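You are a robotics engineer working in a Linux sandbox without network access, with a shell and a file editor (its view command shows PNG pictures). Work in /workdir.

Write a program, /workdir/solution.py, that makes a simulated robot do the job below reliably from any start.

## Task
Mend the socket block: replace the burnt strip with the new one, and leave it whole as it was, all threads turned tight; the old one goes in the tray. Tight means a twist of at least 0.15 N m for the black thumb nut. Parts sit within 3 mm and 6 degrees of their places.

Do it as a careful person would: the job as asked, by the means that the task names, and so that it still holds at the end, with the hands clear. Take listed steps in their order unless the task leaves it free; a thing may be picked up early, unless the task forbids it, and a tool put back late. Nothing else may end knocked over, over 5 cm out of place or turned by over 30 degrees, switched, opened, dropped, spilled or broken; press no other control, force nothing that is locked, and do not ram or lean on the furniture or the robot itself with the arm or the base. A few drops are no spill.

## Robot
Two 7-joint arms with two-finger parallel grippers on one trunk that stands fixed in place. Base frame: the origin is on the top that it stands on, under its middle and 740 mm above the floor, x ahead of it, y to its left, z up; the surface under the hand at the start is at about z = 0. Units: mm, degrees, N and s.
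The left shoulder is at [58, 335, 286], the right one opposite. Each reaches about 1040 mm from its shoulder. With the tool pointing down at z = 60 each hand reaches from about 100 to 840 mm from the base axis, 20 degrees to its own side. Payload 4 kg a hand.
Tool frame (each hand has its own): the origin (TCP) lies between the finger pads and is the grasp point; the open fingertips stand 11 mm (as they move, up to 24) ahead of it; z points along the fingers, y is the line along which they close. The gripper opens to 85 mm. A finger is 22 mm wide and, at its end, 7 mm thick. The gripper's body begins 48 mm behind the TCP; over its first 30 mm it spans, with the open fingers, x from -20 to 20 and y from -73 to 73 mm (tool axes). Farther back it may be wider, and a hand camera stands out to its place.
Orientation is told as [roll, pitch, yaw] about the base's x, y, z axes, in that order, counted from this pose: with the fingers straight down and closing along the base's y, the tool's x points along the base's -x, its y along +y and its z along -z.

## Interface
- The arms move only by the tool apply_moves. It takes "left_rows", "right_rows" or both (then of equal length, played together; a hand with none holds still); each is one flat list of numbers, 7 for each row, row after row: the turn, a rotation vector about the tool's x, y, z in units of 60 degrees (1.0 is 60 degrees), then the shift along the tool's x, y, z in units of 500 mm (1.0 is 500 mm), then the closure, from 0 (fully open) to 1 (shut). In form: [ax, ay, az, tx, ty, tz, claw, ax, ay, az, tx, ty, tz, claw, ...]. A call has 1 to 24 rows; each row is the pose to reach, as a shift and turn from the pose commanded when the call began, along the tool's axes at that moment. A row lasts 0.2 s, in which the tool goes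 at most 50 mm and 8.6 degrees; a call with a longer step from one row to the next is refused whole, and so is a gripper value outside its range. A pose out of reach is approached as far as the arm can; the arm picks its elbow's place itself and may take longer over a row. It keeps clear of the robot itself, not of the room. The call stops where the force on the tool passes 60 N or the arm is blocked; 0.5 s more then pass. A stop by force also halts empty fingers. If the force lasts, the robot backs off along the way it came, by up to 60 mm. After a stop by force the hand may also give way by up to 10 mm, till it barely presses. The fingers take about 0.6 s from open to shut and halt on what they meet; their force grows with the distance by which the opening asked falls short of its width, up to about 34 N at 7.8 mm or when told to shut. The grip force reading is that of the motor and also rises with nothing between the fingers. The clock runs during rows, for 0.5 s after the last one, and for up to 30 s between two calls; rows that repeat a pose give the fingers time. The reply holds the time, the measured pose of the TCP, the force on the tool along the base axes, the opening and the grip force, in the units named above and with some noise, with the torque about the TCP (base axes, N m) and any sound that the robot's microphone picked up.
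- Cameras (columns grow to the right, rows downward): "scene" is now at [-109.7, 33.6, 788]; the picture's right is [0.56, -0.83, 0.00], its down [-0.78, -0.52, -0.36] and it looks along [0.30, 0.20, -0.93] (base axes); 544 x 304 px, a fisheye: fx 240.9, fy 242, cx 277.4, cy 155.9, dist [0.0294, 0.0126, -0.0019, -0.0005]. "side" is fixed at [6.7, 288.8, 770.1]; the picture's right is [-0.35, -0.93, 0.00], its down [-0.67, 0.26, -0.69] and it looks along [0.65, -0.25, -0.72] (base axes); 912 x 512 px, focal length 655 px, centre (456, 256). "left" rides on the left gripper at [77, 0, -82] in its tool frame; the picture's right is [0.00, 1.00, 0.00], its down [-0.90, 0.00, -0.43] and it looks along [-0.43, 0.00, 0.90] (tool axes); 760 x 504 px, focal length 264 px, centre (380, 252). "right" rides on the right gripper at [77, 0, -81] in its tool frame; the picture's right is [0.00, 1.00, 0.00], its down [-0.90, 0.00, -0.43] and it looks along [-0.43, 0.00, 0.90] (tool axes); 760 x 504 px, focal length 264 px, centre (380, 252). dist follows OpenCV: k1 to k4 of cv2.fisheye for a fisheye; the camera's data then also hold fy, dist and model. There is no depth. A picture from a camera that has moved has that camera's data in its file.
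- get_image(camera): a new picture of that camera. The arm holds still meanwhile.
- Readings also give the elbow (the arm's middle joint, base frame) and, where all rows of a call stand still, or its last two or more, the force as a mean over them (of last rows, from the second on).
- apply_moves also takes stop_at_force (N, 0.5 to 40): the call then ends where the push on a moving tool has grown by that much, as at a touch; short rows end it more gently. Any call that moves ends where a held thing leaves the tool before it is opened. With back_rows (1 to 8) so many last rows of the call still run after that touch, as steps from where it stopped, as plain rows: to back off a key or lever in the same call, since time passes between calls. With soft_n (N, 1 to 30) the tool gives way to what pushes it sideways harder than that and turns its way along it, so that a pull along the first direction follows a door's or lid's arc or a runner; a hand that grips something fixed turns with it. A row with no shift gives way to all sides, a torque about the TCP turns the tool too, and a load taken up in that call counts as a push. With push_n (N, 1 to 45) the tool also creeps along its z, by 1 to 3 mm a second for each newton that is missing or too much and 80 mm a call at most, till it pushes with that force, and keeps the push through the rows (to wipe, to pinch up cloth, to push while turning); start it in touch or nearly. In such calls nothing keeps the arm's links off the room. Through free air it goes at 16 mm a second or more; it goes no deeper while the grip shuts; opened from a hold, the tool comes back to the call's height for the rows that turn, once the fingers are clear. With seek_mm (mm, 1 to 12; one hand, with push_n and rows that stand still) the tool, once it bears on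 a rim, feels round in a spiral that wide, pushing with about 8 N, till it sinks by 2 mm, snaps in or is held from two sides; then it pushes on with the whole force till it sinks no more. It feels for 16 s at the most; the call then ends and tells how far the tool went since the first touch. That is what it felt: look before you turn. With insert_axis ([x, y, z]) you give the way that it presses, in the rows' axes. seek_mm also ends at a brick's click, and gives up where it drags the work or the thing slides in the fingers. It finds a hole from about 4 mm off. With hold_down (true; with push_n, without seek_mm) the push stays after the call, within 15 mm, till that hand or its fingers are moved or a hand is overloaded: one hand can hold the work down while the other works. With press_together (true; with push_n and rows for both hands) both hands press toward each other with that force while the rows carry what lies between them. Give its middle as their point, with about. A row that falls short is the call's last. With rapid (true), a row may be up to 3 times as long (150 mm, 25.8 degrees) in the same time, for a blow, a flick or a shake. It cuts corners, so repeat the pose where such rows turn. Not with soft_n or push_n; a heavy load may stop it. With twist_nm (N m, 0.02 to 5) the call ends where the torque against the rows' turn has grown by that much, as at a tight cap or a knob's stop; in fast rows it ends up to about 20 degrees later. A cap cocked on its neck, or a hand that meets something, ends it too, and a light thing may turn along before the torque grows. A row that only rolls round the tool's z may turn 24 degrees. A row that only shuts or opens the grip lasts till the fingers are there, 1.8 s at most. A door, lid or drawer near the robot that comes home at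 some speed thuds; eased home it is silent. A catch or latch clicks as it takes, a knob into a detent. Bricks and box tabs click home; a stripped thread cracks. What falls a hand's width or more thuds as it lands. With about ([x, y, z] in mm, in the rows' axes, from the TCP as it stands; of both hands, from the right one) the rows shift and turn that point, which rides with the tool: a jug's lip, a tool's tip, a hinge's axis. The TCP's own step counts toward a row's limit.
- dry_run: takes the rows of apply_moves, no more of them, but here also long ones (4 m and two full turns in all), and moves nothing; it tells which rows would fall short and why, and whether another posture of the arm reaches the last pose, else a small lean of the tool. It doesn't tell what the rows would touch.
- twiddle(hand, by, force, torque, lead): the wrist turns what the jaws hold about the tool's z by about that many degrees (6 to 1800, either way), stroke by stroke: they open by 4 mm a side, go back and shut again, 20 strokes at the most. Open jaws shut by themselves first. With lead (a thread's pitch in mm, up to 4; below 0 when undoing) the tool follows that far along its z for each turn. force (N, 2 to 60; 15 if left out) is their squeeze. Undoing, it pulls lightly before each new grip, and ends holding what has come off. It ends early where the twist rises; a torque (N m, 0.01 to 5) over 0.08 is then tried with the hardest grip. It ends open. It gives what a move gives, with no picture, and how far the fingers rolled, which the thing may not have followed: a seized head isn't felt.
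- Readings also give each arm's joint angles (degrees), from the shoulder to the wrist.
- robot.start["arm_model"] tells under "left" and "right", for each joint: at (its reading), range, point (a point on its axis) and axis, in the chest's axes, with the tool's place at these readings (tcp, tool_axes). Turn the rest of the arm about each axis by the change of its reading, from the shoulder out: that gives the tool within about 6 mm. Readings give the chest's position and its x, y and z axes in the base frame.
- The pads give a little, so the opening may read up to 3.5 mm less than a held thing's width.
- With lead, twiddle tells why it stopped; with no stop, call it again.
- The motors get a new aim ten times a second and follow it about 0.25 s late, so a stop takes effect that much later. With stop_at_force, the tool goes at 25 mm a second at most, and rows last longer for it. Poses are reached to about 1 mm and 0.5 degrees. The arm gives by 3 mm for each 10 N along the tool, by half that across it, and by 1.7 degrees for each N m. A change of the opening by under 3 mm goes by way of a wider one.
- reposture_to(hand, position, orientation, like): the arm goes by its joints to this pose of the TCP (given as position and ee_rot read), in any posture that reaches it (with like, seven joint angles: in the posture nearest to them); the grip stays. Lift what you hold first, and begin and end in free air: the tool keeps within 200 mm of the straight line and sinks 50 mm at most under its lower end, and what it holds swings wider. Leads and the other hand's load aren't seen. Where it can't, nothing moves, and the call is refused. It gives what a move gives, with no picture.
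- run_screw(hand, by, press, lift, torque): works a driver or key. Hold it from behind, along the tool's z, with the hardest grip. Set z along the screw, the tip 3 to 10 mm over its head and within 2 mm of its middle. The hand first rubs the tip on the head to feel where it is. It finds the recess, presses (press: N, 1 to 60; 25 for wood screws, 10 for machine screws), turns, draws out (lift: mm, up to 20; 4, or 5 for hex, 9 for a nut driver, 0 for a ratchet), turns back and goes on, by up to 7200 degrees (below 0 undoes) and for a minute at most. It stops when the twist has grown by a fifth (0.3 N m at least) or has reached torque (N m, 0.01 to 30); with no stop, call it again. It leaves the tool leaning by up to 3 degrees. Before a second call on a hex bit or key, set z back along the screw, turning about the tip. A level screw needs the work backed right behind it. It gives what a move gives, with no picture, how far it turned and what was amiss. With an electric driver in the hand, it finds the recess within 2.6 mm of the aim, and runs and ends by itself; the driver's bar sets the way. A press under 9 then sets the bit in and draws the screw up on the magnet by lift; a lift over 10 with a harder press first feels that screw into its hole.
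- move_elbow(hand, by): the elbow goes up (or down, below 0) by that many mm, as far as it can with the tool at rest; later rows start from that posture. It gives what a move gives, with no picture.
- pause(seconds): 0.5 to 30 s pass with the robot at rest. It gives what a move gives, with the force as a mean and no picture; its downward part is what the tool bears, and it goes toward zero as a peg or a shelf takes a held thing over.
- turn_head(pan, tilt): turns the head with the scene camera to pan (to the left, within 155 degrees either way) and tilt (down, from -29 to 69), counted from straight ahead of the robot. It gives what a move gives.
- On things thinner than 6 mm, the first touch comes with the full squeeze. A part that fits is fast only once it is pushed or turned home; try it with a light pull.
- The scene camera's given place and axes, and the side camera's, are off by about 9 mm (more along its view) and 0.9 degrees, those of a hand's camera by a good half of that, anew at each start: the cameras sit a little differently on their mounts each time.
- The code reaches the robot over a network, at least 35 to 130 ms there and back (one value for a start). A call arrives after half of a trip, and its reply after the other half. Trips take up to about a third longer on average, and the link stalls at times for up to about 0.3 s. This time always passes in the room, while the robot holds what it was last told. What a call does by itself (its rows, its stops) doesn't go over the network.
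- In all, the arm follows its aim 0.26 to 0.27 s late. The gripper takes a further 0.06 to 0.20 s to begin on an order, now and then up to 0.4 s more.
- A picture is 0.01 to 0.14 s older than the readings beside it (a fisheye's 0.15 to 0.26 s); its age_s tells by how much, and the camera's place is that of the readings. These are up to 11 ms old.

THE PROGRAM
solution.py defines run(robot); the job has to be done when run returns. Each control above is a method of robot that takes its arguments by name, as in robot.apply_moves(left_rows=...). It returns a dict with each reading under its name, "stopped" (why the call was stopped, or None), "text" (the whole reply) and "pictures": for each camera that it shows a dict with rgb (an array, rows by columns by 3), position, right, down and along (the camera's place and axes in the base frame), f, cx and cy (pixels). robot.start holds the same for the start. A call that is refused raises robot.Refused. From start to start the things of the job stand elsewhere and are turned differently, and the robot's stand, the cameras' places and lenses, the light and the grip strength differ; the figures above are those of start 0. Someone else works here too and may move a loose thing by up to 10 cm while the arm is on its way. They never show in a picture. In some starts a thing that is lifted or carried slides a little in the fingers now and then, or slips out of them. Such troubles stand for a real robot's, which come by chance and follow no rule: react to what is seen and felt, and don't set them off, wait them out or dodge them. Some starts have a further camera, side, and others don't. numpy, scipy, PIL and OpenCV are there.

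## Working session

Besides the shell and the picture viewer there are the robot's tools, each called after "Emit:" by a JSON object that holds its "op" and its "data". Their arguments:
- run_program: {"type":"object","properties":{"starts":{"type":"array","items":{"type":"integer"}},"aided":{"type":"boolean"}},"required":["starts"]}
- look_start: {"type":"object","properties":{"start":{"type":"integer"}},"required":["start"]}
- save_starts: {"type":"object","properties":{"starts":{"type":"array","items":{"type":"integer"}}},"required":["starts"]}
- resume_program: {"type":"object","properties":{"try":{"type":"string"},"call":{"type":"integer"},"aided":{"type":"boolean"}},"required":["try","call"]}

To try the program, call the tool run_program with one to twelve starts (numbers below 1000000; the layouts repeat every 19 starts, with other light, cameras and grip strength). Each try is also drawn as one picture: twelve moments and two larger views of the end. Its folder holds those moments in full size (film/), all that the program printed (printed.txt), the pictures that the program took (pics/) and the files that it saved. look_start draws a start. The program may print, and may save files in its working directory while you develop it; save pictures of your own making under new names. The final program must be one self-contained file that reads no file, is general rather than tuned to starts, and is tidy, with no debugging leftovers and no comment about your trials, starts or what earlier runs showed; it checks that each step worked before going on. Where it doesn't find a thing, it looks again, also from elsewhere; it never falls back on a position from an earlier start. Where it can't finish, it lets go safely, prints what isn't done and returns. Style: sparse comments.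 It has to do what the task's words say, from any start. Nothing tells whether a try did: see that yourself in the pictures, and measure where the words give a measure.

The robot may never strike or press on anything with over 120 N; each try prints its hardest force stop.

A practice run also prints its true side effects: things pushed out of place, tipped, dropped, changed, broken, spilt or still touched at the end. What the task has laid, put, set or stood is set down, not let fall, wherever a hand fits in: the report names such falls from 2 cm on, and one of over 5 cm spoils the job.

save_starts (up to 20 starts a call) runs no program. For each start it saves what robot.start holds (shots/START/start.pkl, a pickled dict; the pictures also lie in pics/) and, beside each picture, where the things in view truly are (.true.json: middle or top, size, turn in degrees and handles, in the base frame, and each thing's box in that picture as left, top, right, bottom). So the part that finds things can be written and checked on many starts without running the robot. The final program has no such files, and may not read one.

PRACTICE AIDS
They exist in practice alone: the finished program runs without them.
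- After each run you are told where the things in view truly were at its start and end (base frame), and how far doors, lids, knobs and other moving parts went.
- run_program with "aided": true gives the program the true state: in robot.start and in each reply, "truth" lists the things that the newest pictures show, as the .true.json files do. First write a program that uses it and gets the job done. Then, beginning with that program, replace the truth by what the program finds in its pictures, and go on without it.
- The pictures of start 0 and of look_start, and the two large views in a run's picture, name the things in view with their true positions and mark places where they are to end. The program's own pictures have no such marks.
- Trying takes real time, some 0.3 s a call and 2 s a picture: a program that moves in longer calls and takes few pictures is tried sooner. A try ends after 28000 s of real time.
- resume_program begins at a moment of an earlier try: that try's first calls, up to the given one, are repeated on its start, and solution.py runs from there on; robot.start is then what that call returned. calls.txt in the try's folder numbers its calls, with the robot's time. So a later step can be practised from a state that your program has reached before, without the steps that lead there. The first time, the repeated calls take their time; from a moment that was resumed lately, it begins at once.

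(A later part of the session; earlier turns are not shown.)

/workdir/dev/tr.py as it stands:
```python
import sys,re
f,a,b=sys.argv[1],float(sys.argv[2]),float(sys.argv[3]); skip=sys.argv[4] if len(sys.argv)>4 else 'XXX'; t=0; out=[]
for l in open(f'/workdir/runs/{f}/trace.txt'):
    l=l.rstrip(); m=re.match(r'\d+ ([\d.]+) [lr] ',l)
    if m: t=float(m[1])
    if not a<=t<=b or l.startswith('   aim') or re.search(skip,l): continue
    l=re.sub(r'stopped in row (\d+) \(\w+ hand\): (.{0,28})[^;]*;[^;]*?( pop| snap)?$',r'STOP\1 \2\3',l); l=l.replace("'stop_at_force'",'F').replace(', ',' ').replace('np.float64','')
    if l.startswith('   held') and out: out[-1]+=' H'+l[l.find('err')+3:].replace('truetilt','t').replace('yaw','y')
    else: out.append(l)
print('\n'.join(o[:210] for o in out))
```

```bash
cd /workdir; for r in runs/016_* runs/019_*; do echo -n "$r z="; grep "^##" $r/trace.txt | grep -E "block \[" | sed -n 2p | tr -d '[]' | awk '{printf "%s  ", $6}'; grep "^##.*touch" $r/trace.txt | awk '{print $4}' | sort -n | paste -sd' '; done
```

```text
runs/016_start58 z=0.4  -0.57 -0.10 -0.01 stopped 0.10 0.20 0.40 0.70 1.10
runs/016_start61 z=-1.9  -1.70 -0.10 -0.07 0.11 0.30 0.30 0.40 0.85
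runs/016_start63 z=0.5  -0.22 -0.20 -0.00 None stopped stopped 0.03 0.09 0.10 0.30 0.50 0.70
runs/016_start65 z=0.5  -2.38 -0.17 0.00 0.24 0.30 0.40 0.50 0.70
runs/016_start70 z=-1.  -1.27 -0.30 -0.00 0.00 0.40 0.50 0.51 2.36
runs/016_start73 z=0.4  -2.01 -0.20 -0.07 0.10 0.10 0.40 0.50 0.60
runs/019_start24 z=0.8  -0.07 0.00 0.00 0.10 0.30 0.33 0.50 0.51
runs/019_start26 z=0.6  -0.87 -0.10 -0.07 -0.00 0.14 0.20 0.50 2.30
runs/019_start28 z=2.4  -2.59 -0.40 -0.30 -0.20 -0.09 -0.07 -0.00 -0.00 0.00 0.30 0.40 0.50 0.53
runs/019_start29 z=0.5  -1.57 -0.40 0.10 0.20 0.50 0.56 0.61 0.70
runs/019_start31 z=-1.3  -0.90 0.00 0.10 0.17 0.30 0.50 0.61 0.63
runs/019_start33 z=-0.5  -0.50 -0.10 0.03 0.10 0.40 0.40 0.60
runs/019_start36 z=-0.3  -0.47 -0.17 0.10 0.30 0.30 0.50 0.60
```

```bash
cd /workdir; python3 dev/tr.py 019_start28 790 945 "confirm|picture|travel|settle" | cut -c1-190 | head -90
```

```text
466 790.2 l call<push<press {'push_n': 8} p[726.3 74.8 73.6] w38.1 g44 f[-0.82 1.34 5.29] tq[0.0 0.04 0.03] H [ 0.3 -0.3  2.1] y -0.2 t 0
467 791.4 l call<press<put_in  p[726.2 74.8 73.6] w38.1 g44 f[0.83 -0.35 4.5] tq[-0.02 -0.04 -0.01] H [ 0.2 -0.4  2.1] y -0.2 t 0
468 792.5 l call<press<put_in  p[725.6 74.8 73.6] w38.1 g44 f[1.05 -0.37 3.54] tq[-0.03 -0.05 0.01] H [-0.4 -0.3  2.1] y -0.2 t 0
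469 793.7 l call<press<put_in  p[725.7 74.7 73.6] w38.1 g44 f[-0.46 0.26 2.08] tq[0.01 -0.01 -0.01] H [-0.4 -0.4  2.1] y -0.2 t 0
470 794.8 l call<press<put_in  p[724.7 75.5 73.6] w38.1 g44 f[-0.67 0.31 3.04] tq[-0.02 0.0 0.01] H [-0.4  0.4  2.1] y -0.2 t 0
471 796.0 l call<press<put_in  p[724.6 75.5 73.6] w38.1 g44 f[0.27 -0.25 0.96] tq[0.0 0.02 0.01] H [0.5 0.4 2.1] y -0.2 t 0
## 796   press (8 0 0.0) 73.60 [724.6  75.5  73.6]
472 799.8 l call<push<press {'push_n': 3} p[724.9 75.7 73.6] w38.1 g44 f[-0.2 -0.7 2.8] tq[0.0 -0.03 0.03] H [-0.2  0.6  2.1] y -0.2 t 0
473 800.9 l call<press<put_in  p[724.9 75.7 73.6] w38.1 g44 f[0.57 -0.22 2.99] tq[0.0 -0.05 0.0] H [-0.2  0.6  2.1] y -0.2 t 0
474 802.1 l call<press<put_in  p[726.2 75.0 74.3] w38.1 g44 f[0.25 -0.42 -0.01] tq[0.0 0.03 0.01] H [ 0.1 -0.2  1.8] y -0.3 t 0
## 802   press (3 1.5 0.0) 73.60 [726.2  75.   74.3]
475 805.9 l call<push<press {'push_n': 3} p[726.3 76.0 73.6] w38.1 g44 f[0.8 0.4 2.1] tq[-0.03 -0.03 0.02] H [ 0.2 -0.1  2.1] y -0.2 t 0
476 807.0 l call<press<put_in  p[726.1 75.6 73.6] w38.1 g44 f[0.18 0.55 2.91] tq[0.0 -0.02 0.0] H [ 0.  -0.6  2.1] y -0.3 t 0
477 808.2 l call<press<put_in  p[725.7 75.4 74.4] w38.1 g44 f[-0.04 0.0 -0.28] tq[-0.01 -0.03 -0.01] H [-0.4  0.3  1.9] y -0.3 t 0
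## 808   press (3 2.5 0.0) 73.60 [725.7  75.4  74.4]
478 812.0 l call<push<press {'push_n': 3} p[726.3 76.7 73.6] w38.1 g44 f[0.5 0.0 2.6] tq[0.03 -0.03 0.01] H [ 0.2 -0.4  2.1] y -0.2 t 0
479 813.1 l call<press<put_in  p[726.0 76.1 73.8] w38.1 g44 f[0.13 1.25 2.63] tq[0.03 -0.01 0.03] H [-0.1 -0.   2.3] y -0.2 t 0
480 814.3 l call<press<put_in  p[725.8 76.0 73.8] w38.1 g44 f[-0.11 0.26 1.13] tq[0.0 0.03 -0.01] H [ 0.7 -0.2  2.3] y -0.3 t 0
## 814   press (3 2.5 0.0) 73.60 [725.8  76.   73.8]
481 818.0 l call<push<press {'push_n': 3} p[726.0 75.9 73.8] w38.1 g44 f[0.7 1.5 2.0] tq[0.02 -0.06 0.0] H [-0.1 -0.2  2.3] y -0.2 t 0
482 819.2 l call<press<put_in  p[725.9 75.7 73.8] w38.1 g44 f[0.24 0.56 2.86] tq[0.01 -0.01 -0.01] H [-0.2 -0.4  2.3] y -0.3 t 0
483 820.4 l call<press<put_in  p[725.8 75.7 74.2] w38.1 g44 f[0.2 0.18 0.27] tq[-0.04 0.0 0.01] H [ 0.7 -0.5  2.7] y -0.3 t 0
## 820   press (3 3.5 0.0) 73.80 [725.8  75.7  74.2]
## 820   seat [1.2 0.2 6.3]
## 820 Setback: the outlet does not go into its place.
484 822.1 l call<comes_free<carry  p[725.7 76.3 79.8] w38.1 g44 f[-0.24 -0.07 -0.34] tq[0.0 0.02 0.01] H [-0.4  0.2  2.3] y -0.3 t 0
485 822.9 l call<carry<set_down  p[725.9 75.3 81.9] w38.1 g44 f[0.7 0.0 -0.7] tq[-0.03 0.02 -0.02] H [-0.2  0.2  2.4] y -0.3 t 0
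486 824.7 l call<carry<set_down  p[722.2 200.6 80.0] w38.1 g44 f[0.1 -0.1 0.0] tq[0.03 0.02 0.03] H [0.1 0.4 2.5] y -0.3 t 0
487 826.8 l call<touch_down<set_down {F: 3} p[721.3 205.4 45.8] w38.1 g44 f[-0.6 1.2 -0.9] tq[0.01 0.02 0.01] H [0.2 0.2 2.3] y 0.3 t 0
488 829.3 l call<touch_down<set_down {F: 3} p[721.8 202.9 33.7] w38.1 g44 f[-0.5 0.2 1.4] tq[-0.01 -0.01 0.03] STOP10 the force on the tool change H [ 0.7 -0.3  2.2] y 0.2 t 0
## 829   touch -0.20
489 830.5 l call<grip<let_go  p[720.3 203.1 34.2] w55.8 g0 f[-0.08 0.26 0.17] tq[0.0 0.01 -0.03]
490 831.6 l call<back_off<let_go  p[721.3 202.8 78.6] w55.8 g0 f[0.9 0.2 -0.7] tq[0.0 0.05 0.0]
491 832.6 l call<grip<recover  p[721.3 202.8 78.7] w65.9 g0 f[0.05 0.07 0.08] tq[-0.01 -0.01 0.02]
492 833.8 l call<back_off<recover  p[723.5 203.8 124.7] w65.9 g0 f[-0.5 0.2 0.2] tq[0.01 -0.01 0.0]
494 835.5 l call<grip<view  p[723.6 203.6 124.2] w85.3 g0 f[0.1 -0.12 0.22] tq[0.01 -0.02 -0.01]
## 837   block [653.7  72.2   2.4] 1.58
## 838   located outlet [ 70.2 129.8   0. ] 1.40 tilt 0.0 err [0.4 2.  2.4] yaw 2.0 truetilt 0
503 843.1 l call<descend<reach_for {F: 8} p[719.4 203.5 33.4] w56.3 g0 f[-0.2 -0.5 -0.7] tq[0.03 0.02 -0.02]
504 843.9 l call<descend<reach_for  p[719.9 203.6 34.5] w56.3 g0 f[0.7 -0.3 0.2] tq[-0.01 -0.01 0.02]
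505 845.1 l call<grip<close_on  p[720.0 203.5 34.7] w38.0 g44 f[0.16 -0.16 0.14] tq[0.02 0.02 0.01]
506 846.9 l call<comes_free<carry  p[721.1 204.2 40.2] w38.0 g44 f[0.07 -0.17 -0.18] tq[-0.03 -0.03 -0.02] H [ 0.4 -0.   1.9] y -0.2 t 0
507 848.6 l call<carry<put_in  p[719.0 203.3 83.2] w38.0 g44 f[0.4 0.1 0.3] tq[0.03 -0.03 0.04] H [0.3 0.3 1.9] y -0.2 t 0
508 850.4 l call<carry<put_in  p[721.8 74.6 84.5] w38.0 g44 f[0.2 0.5 -0.3] tq[-0.05 0.03 -0.04] H [ 0.2 -0.6  2.2] y -0.1 t 0
## 850   hold outlet err [ 0.2 -0.6  2.2] yaw -0.1 truetilt 0 changed [0. 0. 0.] [0. 0. 0.] H [-0.2  0.1  1.6] y 0.4 t 0 H [ 0.1 -0.1  2.3] y 0.4 t 0 H [-0.2 -0.4  1.9] y -0.3 t 0
513 854.0 l call<put_in<lower {F: 8} p[723.6 75.0 76.2] w38.0 g44 f[1.3 0.4 0.4] tq[-0.01 0.01 0.0] H [-0.1 -0.2  1.9] y 0.7 t 0 H [-0.3  0.6  2.7] y 0.6 t 0 H [-0.2 -0.1  2.3] y 0.7 t 0 H [
517 858.5 l call<put_in<lower {F: 8} p[724.8 73.6 74.6] w38.0 g43 f[0.1 -0.7 1.0] tq[0.0 0.03 0.0] STOP7 the force on the tool change H [0.2 0.4 2.3] y -0.3 t 0
518 859.6 l call<push<press {'push_n': 8} p[725.1 73.4 74.5] w38.0 g44 f[-1.47 0.8 5.29] tq[0.01 0.07 0.01] H [0.6 0.2 2.2] y -0.3 t 1
519 860.8 l call<press<put_in  p[725.1 73.3 74.4] w38.0 g44 f[0.0 0.56 3.67] tq[-0.02 0.01 0.0] H [0.7 0.  2.1] y -0.3 t 1
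520 862.0 l call<press<put_in  p[725.2 73.4 74.5] w38.0 g44 f[-0.26 -0.35 2.57] tq[-0.03 0.01 0.01] H [0.7 0.1 2.2] y -0.3 t 1
521 863.1 l call<press<put_in  p[724.6 73.2 74.5] w38.0 g44 f[0.98 0.55 2.37] tq[0.0 -0.05 0.01] H [0.1 0.  2.2] y -0.3 t 0
522 864.3 l call<press<put_in  p[724.6 73.2 74.5] w38.0 g44 f[0.03 0.56 2.48] tq[-0.03 -0.02 0.01] H [0.1 0.  2.2] y -0.3 t 0
523 865.5 l call<press<put_in  p[725.1 73.4 74.2] w38.0 g44 f[-0.54 -0.19 1.22] tq[-0.02 -0.01 -0.02] H [0.5 0.2 1.9] y -0.3 t 0
## 866   press (8 0 0.0) 74.50 [725.1  73.4  74.2]
524 869.2 l call<push<press {'push_n': 3} p[725.6 71.5 68.2] w38.0 g44 f[5.3 -3.3 0.4] tq[0.0 0.11 -0.09]  snap H [0.  0.2 1.9] y 0.5 t 0
## 869   heard snap ['call' 'push' 'press']
525 870.4 l call<press<put_in  p[726.1 71.2 68.0] w38.0 g44 f[-2.0 -1.53 3.08] tq[0.1 0.04 -0.12] H [0.5 0.1 1.7] y 0.5 t 0
526 871.5 l call<press<put_in  p[726.1 71.2 68.0] w38.0 g44 f[0.89 -1.34 1.2] tq[0.1 0.03 -0.11] H [0.5 0.  1.7] y 0.5 t 0
527 872.7 l call<press<put_in  p[726.1 70.8 69.3] w38.0 g44 f[-0.02 0.59 -0.27] tq[-0.02 0.03 0.0]  pop H [-0.5 -0.4  2. ] y -0.3 t 0
## 873   heard pop ['call' 'press' 'put_in']
## 873   press (3 1.5 0.0) 68.20 [726.1  70.8  69.3]
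## 873   seat [ 2.7 -3.6  0.6]
528 874.1 l call<grip<let_go  p[726.1 70.8 69.3] w55.6 g0 f[-0.01 -0.09 -0.26] tq[0.01 -0.01 0.04]
529 875.2 l call<back_off<let_go  p[725.6 70.6 113.6] w55.6 g0 f[0.5 -0.2 -0.2] tq[0.0 -0.02 0.02]
530 876.2 l call<grip<view  p[725.7 70.6 113.6] w85.4 g0 f[0.23 0.02 0.03] tq[0.0 0.03 -0.01]
## 878   study outlet True [72.5 -3.  31.3] 2.00 tilt 0.2 err [-0.7  0.3 -1.3] yaw 1.6 truetilt 0
## 878   located outlet [72.5 -3.  31.3] 2.00 tilt 0.2 err [-0.7  0.3 -1.3] yaw 1.6 truetilt 0
## 880   block [654.8  71.7   2.4] 1.31
## 881   located outlet [71.1 -1.2 31.2] 1.70 tilt 0.2 err [-1.1  1.1 -1.3] yaw 1.0 truetilt 0
## 881 ==== fit outlet cpu 54
## 883   block [655.3  73.1   2.4] 1.46
## 884   located outlet [  1.8 130.3   0. ] 0.30 tilt 0.0 err [-0.2  2.4  2.4] yaw 1.8 truetilt 0
547 888.9 l call<descend<reach_for {F: 8} p[652.6 204.3 33.6] w56.5 g0 f[-0.4 0.7 0.0] tq[0.01 0.0 0.03]
548 889.7 l call<descend<reach_for  p[653.9 204.2 35.2] w56.5 g0 f[0.2 -1.2 0.0] tq[-0.01 0.04 0.03]
549 891.4 l call<grip<close_on  p[653.9 204.2 35.1] w38.0 g44 f[-0.06 -0.14 0.05] tq[0.0 -0.02 0.01]
550 893.1 l call<comes_free<carry  p[654.4 204.6 39.9] w38.0 g44 f[0.05 0.01 -0.26] tq[0.0 0.0 0.0] H [0.3 0.5 2.2] y -0.0 t 0
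551 894.9 l call<carry<put_in  p[654.6 205.2 82.6] w38.0 g44 f[0.3 -1.2 0.6] tq[0.03 0.01 -0.03] H [0.5 0.1 1.9] y -0.0 t 0
552 896.7 l call<carry<put_in  p[657.9 75.3 82.8] w38.0 g44 f[0.5 -0.5 -0.6] tq[0.01 0.06 -0.01] H [-0.2  0.3  2.1] y -0.5 t 0
## 897   hold outlet err [0.8 0.2 2.1] yaw -0.5 truetilt 0 changed [0. 0. 0.] [0. 0. 0.] H [ 0.5 -0.3  2.4] y -0.5 t 0
555 898.5 l call<put_in<lower {F: 8} p[654.4 72.3 77.7] w38.0 g44 f[0.7 -0.8 -0.4] tq[0.01 0.03 -0.01] H [0.3 0.2 2. ] y -0.5 t 0 H [ 0.5 -0.3  1.9] y -0.5 t 0
557 901.2 l call<put_in<lower {F: 8} p[654.6 72.6 75.1] w38.0 g44 f[0.0 0.6 -0.2] tq[0.0 0.01 0.01] STOP7 the force on the tool change H [0.4 0.3 2.4] y -0.8 t 0
558 902.4 l call<push<press {'push_n': 8} p[656.0 72.0 69.5] w38.0 g44 f[2.22 -0.8 1.69] tq[-0.07 -0.11 -0.02] H [ 1.  -0.3  2.8] y 0.1 t 1
559 903.6 l call<press<put_in  p[656.2 72.0 69.5] w38.0 g44 f[1.78 -1.86 1.63] tq[-0.05 -0.08 0.02] H [ 1.1 -0.4  2.8] y 0.1 t 1
560 904.7 l call<press<put_in  p[656.4 71.4 68.7] w38.0 g44 f[1.57 -1.35 1.42] tq[0.06 -0.01 0.03]  snap H [0.3 0.2 2. ] y 0.2 t 0
## 905   heard snap ['call' 'press' 'put_in']
561 905.9 l call<press<put_in  p[656.5 71.4 68.7] w38.0 g44 f[0.69 -0.98 0.87] tq[0.05 -0.04 0.0] H [0.3 0.2 2. ] y 0.2 t 0
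## 906   press (8 0 0.0) 69.50 [656.5  71.4  68.7]
## 906   seat [ 1.  -1.8 -0.4]
562 906.9 l call<grip<let_go  p[656.4 71.5 68.5] w55.5 g0 f[0.22 -0.6 0.17] tq[0.01 0.01 -0.01]
563 908.0 l call<back_off<let_go  p[654.8 71.9 114.9] w55.5 g0 f[-1.1 1.1 0.4] tq[0.01 -0.02 0.01]
```

```bash
cd /workdir; python3 dev/tr.py 019_start28 906 945 "confirm|picture|travel|settle|call<press" | cut -c1-170 | head -30; grep "^##" runs/019_start28/trace.txt | awk '$2>1000' | cut -c1-130 | grep -v "study" | head -70
```

```text
562 906.9 l call<grip<let_go  p[656.4 71.5 68.5] w55.5 g0 f[0.22 -0.6 0.17] tq[0.01 0.01 -0.01]
563 908.0 l call<back_off<let_go  p[654.8 71.9 114.9] w55.5 g0 f[-1.1 1.1 0.4] tq[0.01 -0.02 0.01]
564 909.0 l call<grip<view  p[654.9 71.8 114.9] w85.0 g0 f[-0.17 0.14 -0.12] tq[0.0 0.0 0.01]
## 911   study outlet True [ 0.8 -1.4 37.2] 1.30 tilt 0.2 err [0.2 0.7 5.6] yaw 1.8 truetilt 0
## 911   located outlet [ 0.8 -1.4 37.2] 1.30 tilt 0.2 err [0.2 0.7 5.6] yaw 1.8 truetilt 0
## 912   block [654.6  73.8   2.4] 1.46
## 914   located outlet [ 2.7 -1.8 37.2] 1.60 tilt 0.2 err [1.4 1.1 5.6] yaw 2.0 truetilt 0
## 914 Setback: the outlet is not in its place.
## 915   located outlet [ 2.4 -1.7 37.2] 1.50 tilt 0.2 err [1.  1.2 5.6] yaw 2.0 truetilt 0
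## 917   block [655.2  73.8   2.4] 1.46
## 918   located outlet [ 2.  -1.3 37.2] 1.80 tilt 0.2 err [1.3 1.6 5.6] yaw 2.3 truetilt 0
583 922.1 l call<descend<reach_for {F: 8} p[658.1 73.0 72.8] w56.4 g0 f[-0.7 -0.2 -0.6] tq[-0.02 0.0 0.0]
584 922.9 l call<descend<reach_for  p[657.8 71.9 71.6] w56.4 g0 f[0.7 -0.2 0.3] tq[0.0 0.04 0.01]
585 924.0 l call<grip<close_on  p[658.2 70.1 75.4] w0.1 g34 f[0.04 -1.2 3.15] tq[-0.05 0.07 -0.02]
## 924 Setback: the fingers did not close on the outlet.
586 925.4 l call<grip<recover  p[657.9 70.1 75.9] w9.9 g0 f[-0.15 -0.21 0.74] tq[0.0 0.04 0.05]
587 926.7 l call<back_off<recover  p[655.9 73.0 115.9] w9.9 g0 f[0.0 0.5 -0.4] tq[-0.01 0.01 -0.02]
589 928.8 l call<grip<view  p[655.6 73.1 116.0] w85.4 g0 f[0.02 -0.16 -0.09] tq[0.02 -0.01 -0.01]
## 931   study outlet True [ 0.2 -1.7 34. ] 1.30 tilt 0.0 err [-0.5  1.1  2.4] yaw 0.7 truetilt 0
## 931   located outlet [ 0.2 -1.7 34. ] 1.30 tilt 0.0 err [-0.5  1.1  2.4] yaw 0.7 truetilt 0
## 931 ==== fit outlet cpu 56
## 932   block [655.2  74.1   2.4] 1.56
## 934   located outlet [-69.1 127.9   0. ] 0.40 tilt 0.0 err [-0.4  1.1  2.4] yaw 1.9 truetilt 0
603 939.5 l call<descend<reach_for {F: 8} p[581.2 201.3 35.4] w55.9 g0 f[0.5 -0.6 0.1] tq[-0.01 0.0 0.02]
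604 940.3 l call<descend<reach_for  p[582.7 199.5 33.0] w55.9 g0 f[-0.8 -1.0 0.6] tq[0.02 0.02 -0.02]
605 942.0 l call<grip<close_on  p[582.6 199.4 33.1] w38.5 g44 f[0.2 -0.15 0.13] tq[0.01 0.01 -0.01]
606 943.8 l call<comes_free<carry  p[582.0 199.2 38.9] w38.5 g44 f[-0.12 -0.02 -0.43] tq[0.01 -0.01 0.01] H [0.  0.1 2.2] y 0.9 t 0
## 1014   press (12,) 75.40 [726.9  71.6  75.7]
## 1019   heard snap ['call', 'press_outlets']
## 1026   press (12,) 75.40 [654.7  72.5  75.3]
## 1030   heard snap ['call', 'press_outlets']
## 1037   press (12,) 75.40 [585.7  72.4  75.6]
## 1038 ==== fit_nut thumb nut cpu 59
## 1041   block [656.7  71.9   2.4] 1.38
## 1043   located thumb nut [-131.4  130.5    0. ] -134.70 tilt 0.0 err [0.2 1.2 1.9] yaw 6.7 truetilt 0
## 1067   press (6, 0, 0.0) 82.20 [525.2  68.   82.3]
## 1073   press (3, 1.5, 0.0) 82.10 [524.2  68.8  82.1]
## 1078   press (3, 2.5, 0.0) 82.10 [525.4  68.8  82.2]
## 1082   press (3, 2.5, 0.0) 79.10 [524.8  69.7  79.1]
## 1088   press (3, 3.5, 0.0) 76.00 [525.5  69.9  76. ]
## 1088   seat [-0.1  1.1 -0.2]
## 1211   twist 0.33 heading -19 24.20
## 1223   located thumb nut [-131.     1.6   42. ] 1.60 tilt 0.0 err [-0.3  1.4  2.9] yaw -1.0 truetilt 0
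## 1223 ==== fit_nut thumb nut cpu 60
## 1224   block [656.5  69.6   2.4] 1.46
## 1226   located thumb nut [130.8 121.5   0. ] -62.50 tilt 0.0 err [0.2 0.4 1.9] yaw 2.0 truetilt 0
## 1252   press (6, 0, 0.0) 84.70 [780.   76.   85.1]
## 1258   press (3, 1.5, 0.0) 85.00 [779.1  76.2  84.9]
## 1264   press (3, 2.5, 0.0) 84.90 [780.6  76.   84.9]
## 1271   press (3, 2.5, 0.0) 85.00 [781.4  77.8  85.5]
## 1278   press (3, 3.5, 0.0) 82.10 [782.9  81.   83.2]
## 1278   seat [2.6 6.2 4.3]
## 1278 Setback: the thumb nut does not go into its place.
## 1288   touch -0.00
## 1296   block [655.7  69.7   2.4] 1.62
## 1298   located thumb nut [128.5 120.9   0. ] -58.80 tilt 0.0 err [0.8 1.1 1.9] yaw -6.2 truetilt 0
## 1324   press (6, 0, 0.0) 84.20 [780.9  74.8  84.3]
## 1329   press (3, 1.5, 0.0) 84.30 [779.7  74.8  84.1]
## 1335   press (3, 2.5, 0.0) 84.30 [779.7  75.5  84.5]
## 1341   press (3, 2.5, 0.0) 84.30 [780.6  75.   84.3]
## 1346   press (3, 3.5, 0.0) 84.20 [780.9  74.8  84.3]
## 1346   seat [0.5 0.  5.8]
## 1346 Setback: the thumb nut does not go into its place.
## 1356   touch -0.30
## 1363   block [656.6  70.5   2.4] 1.45
## 1366   located thumb nut [127.7 120.1   0. ] -59.30 tilt 0.0 err [0.2 0.8 1.9] yaw -5.8 truetilt 0
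## 1391   press (6, 0, 0.0) 85.40 [779.   77.2  85.9]
## 1396   press (3, 1.5, 0.0) 85.80 [779.7  77.1  85.9]
## 1401   press (3, 2.5, 0.0) 85.70 [778.4  76.2  85.6]
## 1407   press (3, 2.5, 0.0) 85.70 [778.6  76.9  85.9]
## 1414   press (3, 3.5, 0.0) 82.70 [777.2  80.2  83.1]
## 1414   seat [-3.1  5.   3.1]
## 1414 Setback: the thumb nut does not go into its place.
## 1424   touch -0.09
## 1432   block [657.   70.5   2.4] 1.50
## 1434   located thumb nut [128.3 119.9   0. ] -59.80 tilt 0.0 err [0.2 1.6 1.9] yaw -6.3 truetilt 0
## 1457   press (6, 0, 0.0) 84.60 [779.9  75.4  84.7]
## 1463   press (3, 1.5, 0.0) 84.70 [779.7  76.2  84.5]
## 1469   press (3, 2.5, 0.0) 84.70 [780.9  76.8  84.8]
## 1476   press (3, 2.5, 0.0) 84.80 [780.6  77.4  84.6]
## 1482   press (3, 3.5, 0.0) 84.70 [780.8  76.9  84.8]
## 1482   seat [0.1 1.4 6. ]
## 1482 Setback: the thumb nut does not go into its place.
## 1491   touch -0.00
## 1499   block [655.7  69.    2.4] 1.28
## 1501   located thumb nut [129.2 122.9   0. ] -60.60 tilt 0.0 err [0.1 0.8 1.9] yaw -7.3 truetilt 0
## 1524   press (6, 0, 0.0) 84.60 [780.7  73.1  83.9]
## 1532   press (3, 1.5, 0.0) 78.90 [780.5  72.8  78.9]
## 1532   seat [ 0.8 -1.  -0.1]
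## 1730   twist 0.33 heading -5 24.10
## 1738   located thumb nut [129.3   0.7  42. ] -1.60 tilt 0.0 err [-2.1  0.6  2.9] yaw -2.3 truetilt 0
## 1738 ==== press_outlets  cpu 65
## 1738 ==== <lambda>  cpu 65
## 1742 The socket block is mended and the burnt strip is in the tray.
```

```bash
cd /workdir; grep "^##" runs/019_start26/trace.txt | awk '$2<175 || ($2>515 && $2<660)' | cut -c1-150; python3 dev/tr.py 019_start26 575 598 "confirm|picture|travel" | cut -c1-170
```

```text
## 0 ==== find_block  cpu 1
## 23   mount [ 3.4  1.2 -9. ] [ 0.1 -0.1 -0.3]
## 23   block [555.7  69.4   0.6] 0.09
## 23 ==== wrapped  cpu 7
## 37   study tray True [-283.2 -137.6   10. ] 0.10 tilt 0.0 err [ 0.7 -0.6  0.6] yaw 0.2 truetilt 0
## 48   study new strip True [251.8 -46.4  10. ] 56.60 tilt 0.0 err [ 0.5 -0.6  0.1] yaw -0.3 truetilt 0
## 48   leaflet (array([   9.7, -363.5,    0. ]), np.float64(2.1), 'tilt 0.0')
## 48 ==== wrapped  cpu 17
## 52   located new strip [251.8 -46.3  10. ] 56.70 tilt 0.0 err [ 0.5 -0.5  0.1] yaw -0.3 truetilt 0
## 56   fetch right [777.4 -22.3  39.9] 56.74 lean 20.00 34.00 to [660.9  -0.4  39.9]
## 66 Setback: the new strip is no longer where it was.
## 81   study new strip True [200.2 -17.7  10. ] 56.10 tilt 0.0 err [-0.1 -0.9  0.1] yaw 0.2 truetilt 0
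## 81   located new strip [200.2 -17.7  10. ] 56.10 tilt 0.0 err [-0.1 -0.9  0.1] yaw 0.2 truetilt 0
## 86   fetch left [750.4  48.   39.9] 36.18 lean 20.00 48.56 to [708.9  -0.4  39.9]
## 104 Setback: stopped in row 5 (left hand): the held thing left the tool.
## 114   study new strip True [183.2 -42.5  10. ] 19.30 tilt 0.0 err [ 0.9 -0.8  0.1] yaw 0.4 truetilt 0
## 114   located new strip [183.2 -42.5  10. ] 19.30 tilt 0.0 err [ 0.9 -0.8  0.1] yaw 0.4 truetilt 0
## 114   spots [130. 120.   0.] [-130.  130.    0.] [ 70. 130.   0.] [ -0. 130.   0.] [-70. 130.   0.] [ -0. 220.   0.]
## 114 ==== remove thumb nut cpu 29
## 117   block [555.7  69.2   0.6] 0.14
## 119   located thumb nut [131.2   0.2  42. ] 0.40 tilt 0.0 err [ 0.9 -0.3  1.1] yaw 0.5 truetilt 0
## 526   touch -0.00
## 533   study burnt strip True [-284.3 -140.6   14.3] 0.10 tilt 0.7 err [ 0.  -0.6  0.4] yaw 0.2 truetilt 0
## 533   located burnt strip [-284.3 -140.6   14.3] 0.10 tilt 0.7 err [ 0.  -0.6  0.4] yaw 0.2 truetilt 0
## 534   located tray [-284.2 -136.6   10. ] -0.00 tilt 0.0 err [ 1.1 -0.6  0.6] yaw 0.1 truetilt 0
## 534 ==== fit new strip cpu 34
## 537   block [556.7  68.8   0.6] 0.09
## 539   located new strip [182.4 -42.6  10. ] 19.30 tilt 0.0 err [ 0.2 -0.5  0.1] yaw 0.4 truetilt 0
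## 548   seat [184.6 -68.7  -8. ]
## 548 Setback: there is no way to carry the new strip.
## 559   block [557.4  68.8   0.6] 0.12
## 564   study new strip True [ 11.2 -76.6  10. ] 1.40 tilt 0.0 err [ 0.8 -0.7  0.1] yaw 0.5 truetilt 0
## 564   located new strip [ 11.2 -76.6  10. ] 1.40 tilt 0.0 err [ 0.8 -0.7  0.1] yaw 0.5 truetilt 0
## 577   hold new strip err [-0.2  0.   0. ] yaw 0.2 truetilt 0 changed [0. 0. 0.] [0. 0. 0.]
## 587   seat [1.2 0.4 1.9]
## 595   study new strip True [ 1.2 14.3 20.6] -0.10 tilt 2.0 err [0.3 0.1 0.7] yaw -0.0 truetilt 1
## 595   located new strip [ 1.2 14.3 20.6] -0.10 tilt 2.0 err [0.3 0.1 0.7] yaw -0.0 truetilt 1
## 597   block [556.7  68.8   0.6] 0.08
## 598   located new strip [ 1.6 14.2 20.6] 0.00 tilt 2.0 err [0.1 0.  0.7] yaw 0.1 truetilt 1
## 598 Setback: the new strip is not in its place.
## 600   located new strip [ 2.  14.5 20.6] -0.10 tilt 2.0 err [0.5 0.3 0.7] yaw 0.0 truetilt 1
## 601   block [556.8  68.8   0.6] 0.08
## 602   located new strip [ 2.1 14.5 20.6] 0.10 tilt 2.0 err [0.6 0.3 0.7] yaw 0.2 truetilt 1
## 618   touch 0.14
## 624   block [556.6  68.7   0.6] 0.08
## 626   located new strip [  1.8 -82.   10. ] -0.00 tilt 0.0 err [ 0.5 -0.3  0.1] yaw 0.0 truetilt 0
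## 638   hold new strip err [ 0.3 -0.6  0.5] yaw -0.1 truetilt 0 changed [0. 0. 0.] [0. 0. 0.]
## 644   seat [-0.2 -0.4 -0.1]
## 651   study new strip True [-0.5 13.8 18. ] -0.00 tilt 0.0 err [0.1 0.5 0.1] yaw 0.1 truetilt 0
## 651   located new strip [-0.5 13.8 18. ] -0.00 tilt 0.0 err [0.1 0.5 0.1] yaw 0.1 truetilt 0
## 651 ==== fit outlet cpu 41
## 653   block [556.3  68.7   0.6] 0.06
## 654   located outlet [ 68.2 130.4   0. ] 0.20 tilt 0.0 err [0.4 0.2 0.6] yaw 0.2 truetilt 0
326 575.8 l call<carry<put_in  p[532.3 -7.6 80.7] w12.2 g32 f[-0.6 0.1 0.4] tq[0.01 0.0 0.0] H [0.4 0.3 1.1] y -0.4 t 0
327 577.3 l call<carry<put_in  p[520.7 82.0 80.6] w12.2 g32 f[0.2 0.0 0.0] tq[0.01 -0.01 0.0] H [-0.2  0.   1. ] y 0.2 t 0
## 577   hold new strip err [-0.2  0.   0. ] yaw 0.2 truetilt 0 changed [0. 0. 0.] [0. 0. 0.]
329 578.8 l call<settle<put_in  p[521.9 83.1 78.9] w12.2 g32 f[-1.1 0.2 0.1] tq[-0.03 0.01 0.0] H [-0.1  0.2  0.2] y 0.2 t 0
330 579.6 l call<settle<put_in  p[522.9 82.4 81.0] w12.2 g32 f[0.2 -0.2 -0.3] tq[0.04 0.06 0.01] H [-0.1  0.4  0.3] y 0.1 t 0
331 581.4 l call<put_in<lower {F: 5} p[523.1 82.8 58.5] w12.2 g32 f[0.0 -0.1 -0.2] tq[0.02 -0.01 -0.02] H [ 0.1 -0.1  0.8] y 0.2 t 0
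332 582.2 l call<settle<put_in  p[522.0 82.4 57.7] w12.2 g32 f[0.6 0.2 -0.1] tq[0.03 0.03 -0.04] H [0.3 0.2 0.3] y -0.3 t 0
333 583.1 l call<settle<put_in  p[521.1 82.3 58.5] w12.2 g32 f[-0.3 -0.1 -0.6] tq[0.03 0.03 0.0] H [0.1 0.4 0.8] y 0.2 t 0
334 583.9 l call<settle<put_in  p[522.1 82.3 58.5] w12.2 g32 f[-0.1 0.0 -0.2] tq[-0.07 -0.03 -0.02] H [ 0.1 -0.6  0.8] y 0.2 t 0
335 584.8 l call<settle<put_in  p[522.0 83.6 57.1] w12.2 g31 f[-0.7 0.4 -1.0] tq[0.02 -0.03 0.0] H [ 0.  -0.3  0.4] y 0.2 t 0
336 585.6 l call<settle<put_in  p[523.1 82.4 58.0] w12.2 g32 f[1.0 -0.5 -0.7] tq[-0.04 0.02 0.01] H [ 0.1 -0.5  0.3] y 0.2 t 0
337 587.4 l call<put_in<lower {F: 5} p[523.5 83.2 52.6] w12.2 g32 f[0.6 -0.5 0.8] tq[0.0 -0.18 -0.01] STOP6 the force on the tool change H [-0.1  0.2  0.5] y 0.1 t 1
## 587   seat [1.2 0.4 1.9]
338 589.0 l call<grip<let_go  p[522.6 83.2 52.3] w21.8 g0 f[-0.02 0.12 0.19] tq[0.02 -0.04 0.0]
339 590.2 l call<back_off<let_go  p[522.4 84.8 98.2] w21.8 g0 f[0.7 0.2 -0.1] tq[-0.03 -0.01 0.02]
340 591.6 l call<grip<view  p[522.5 84.7 98.2] w84.5 g0 f[0.14 -0.24 0.22] tq[0.01 0.01 0.02]
## 595   study new strip True [ 1.2 14.3 20.6] -0.10 tilt 2.0 err [0.3 0.1 0.7] yaw -0.0 truetilt 1
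## 595   located new strip [ 1.2 14.3 20.6] -0.10 tilt 2.0 err [0.3 0.1 0.7] yaw -0.0 truetilt 1
## 597   block [556.7  68.8   0.6] 0.08
```

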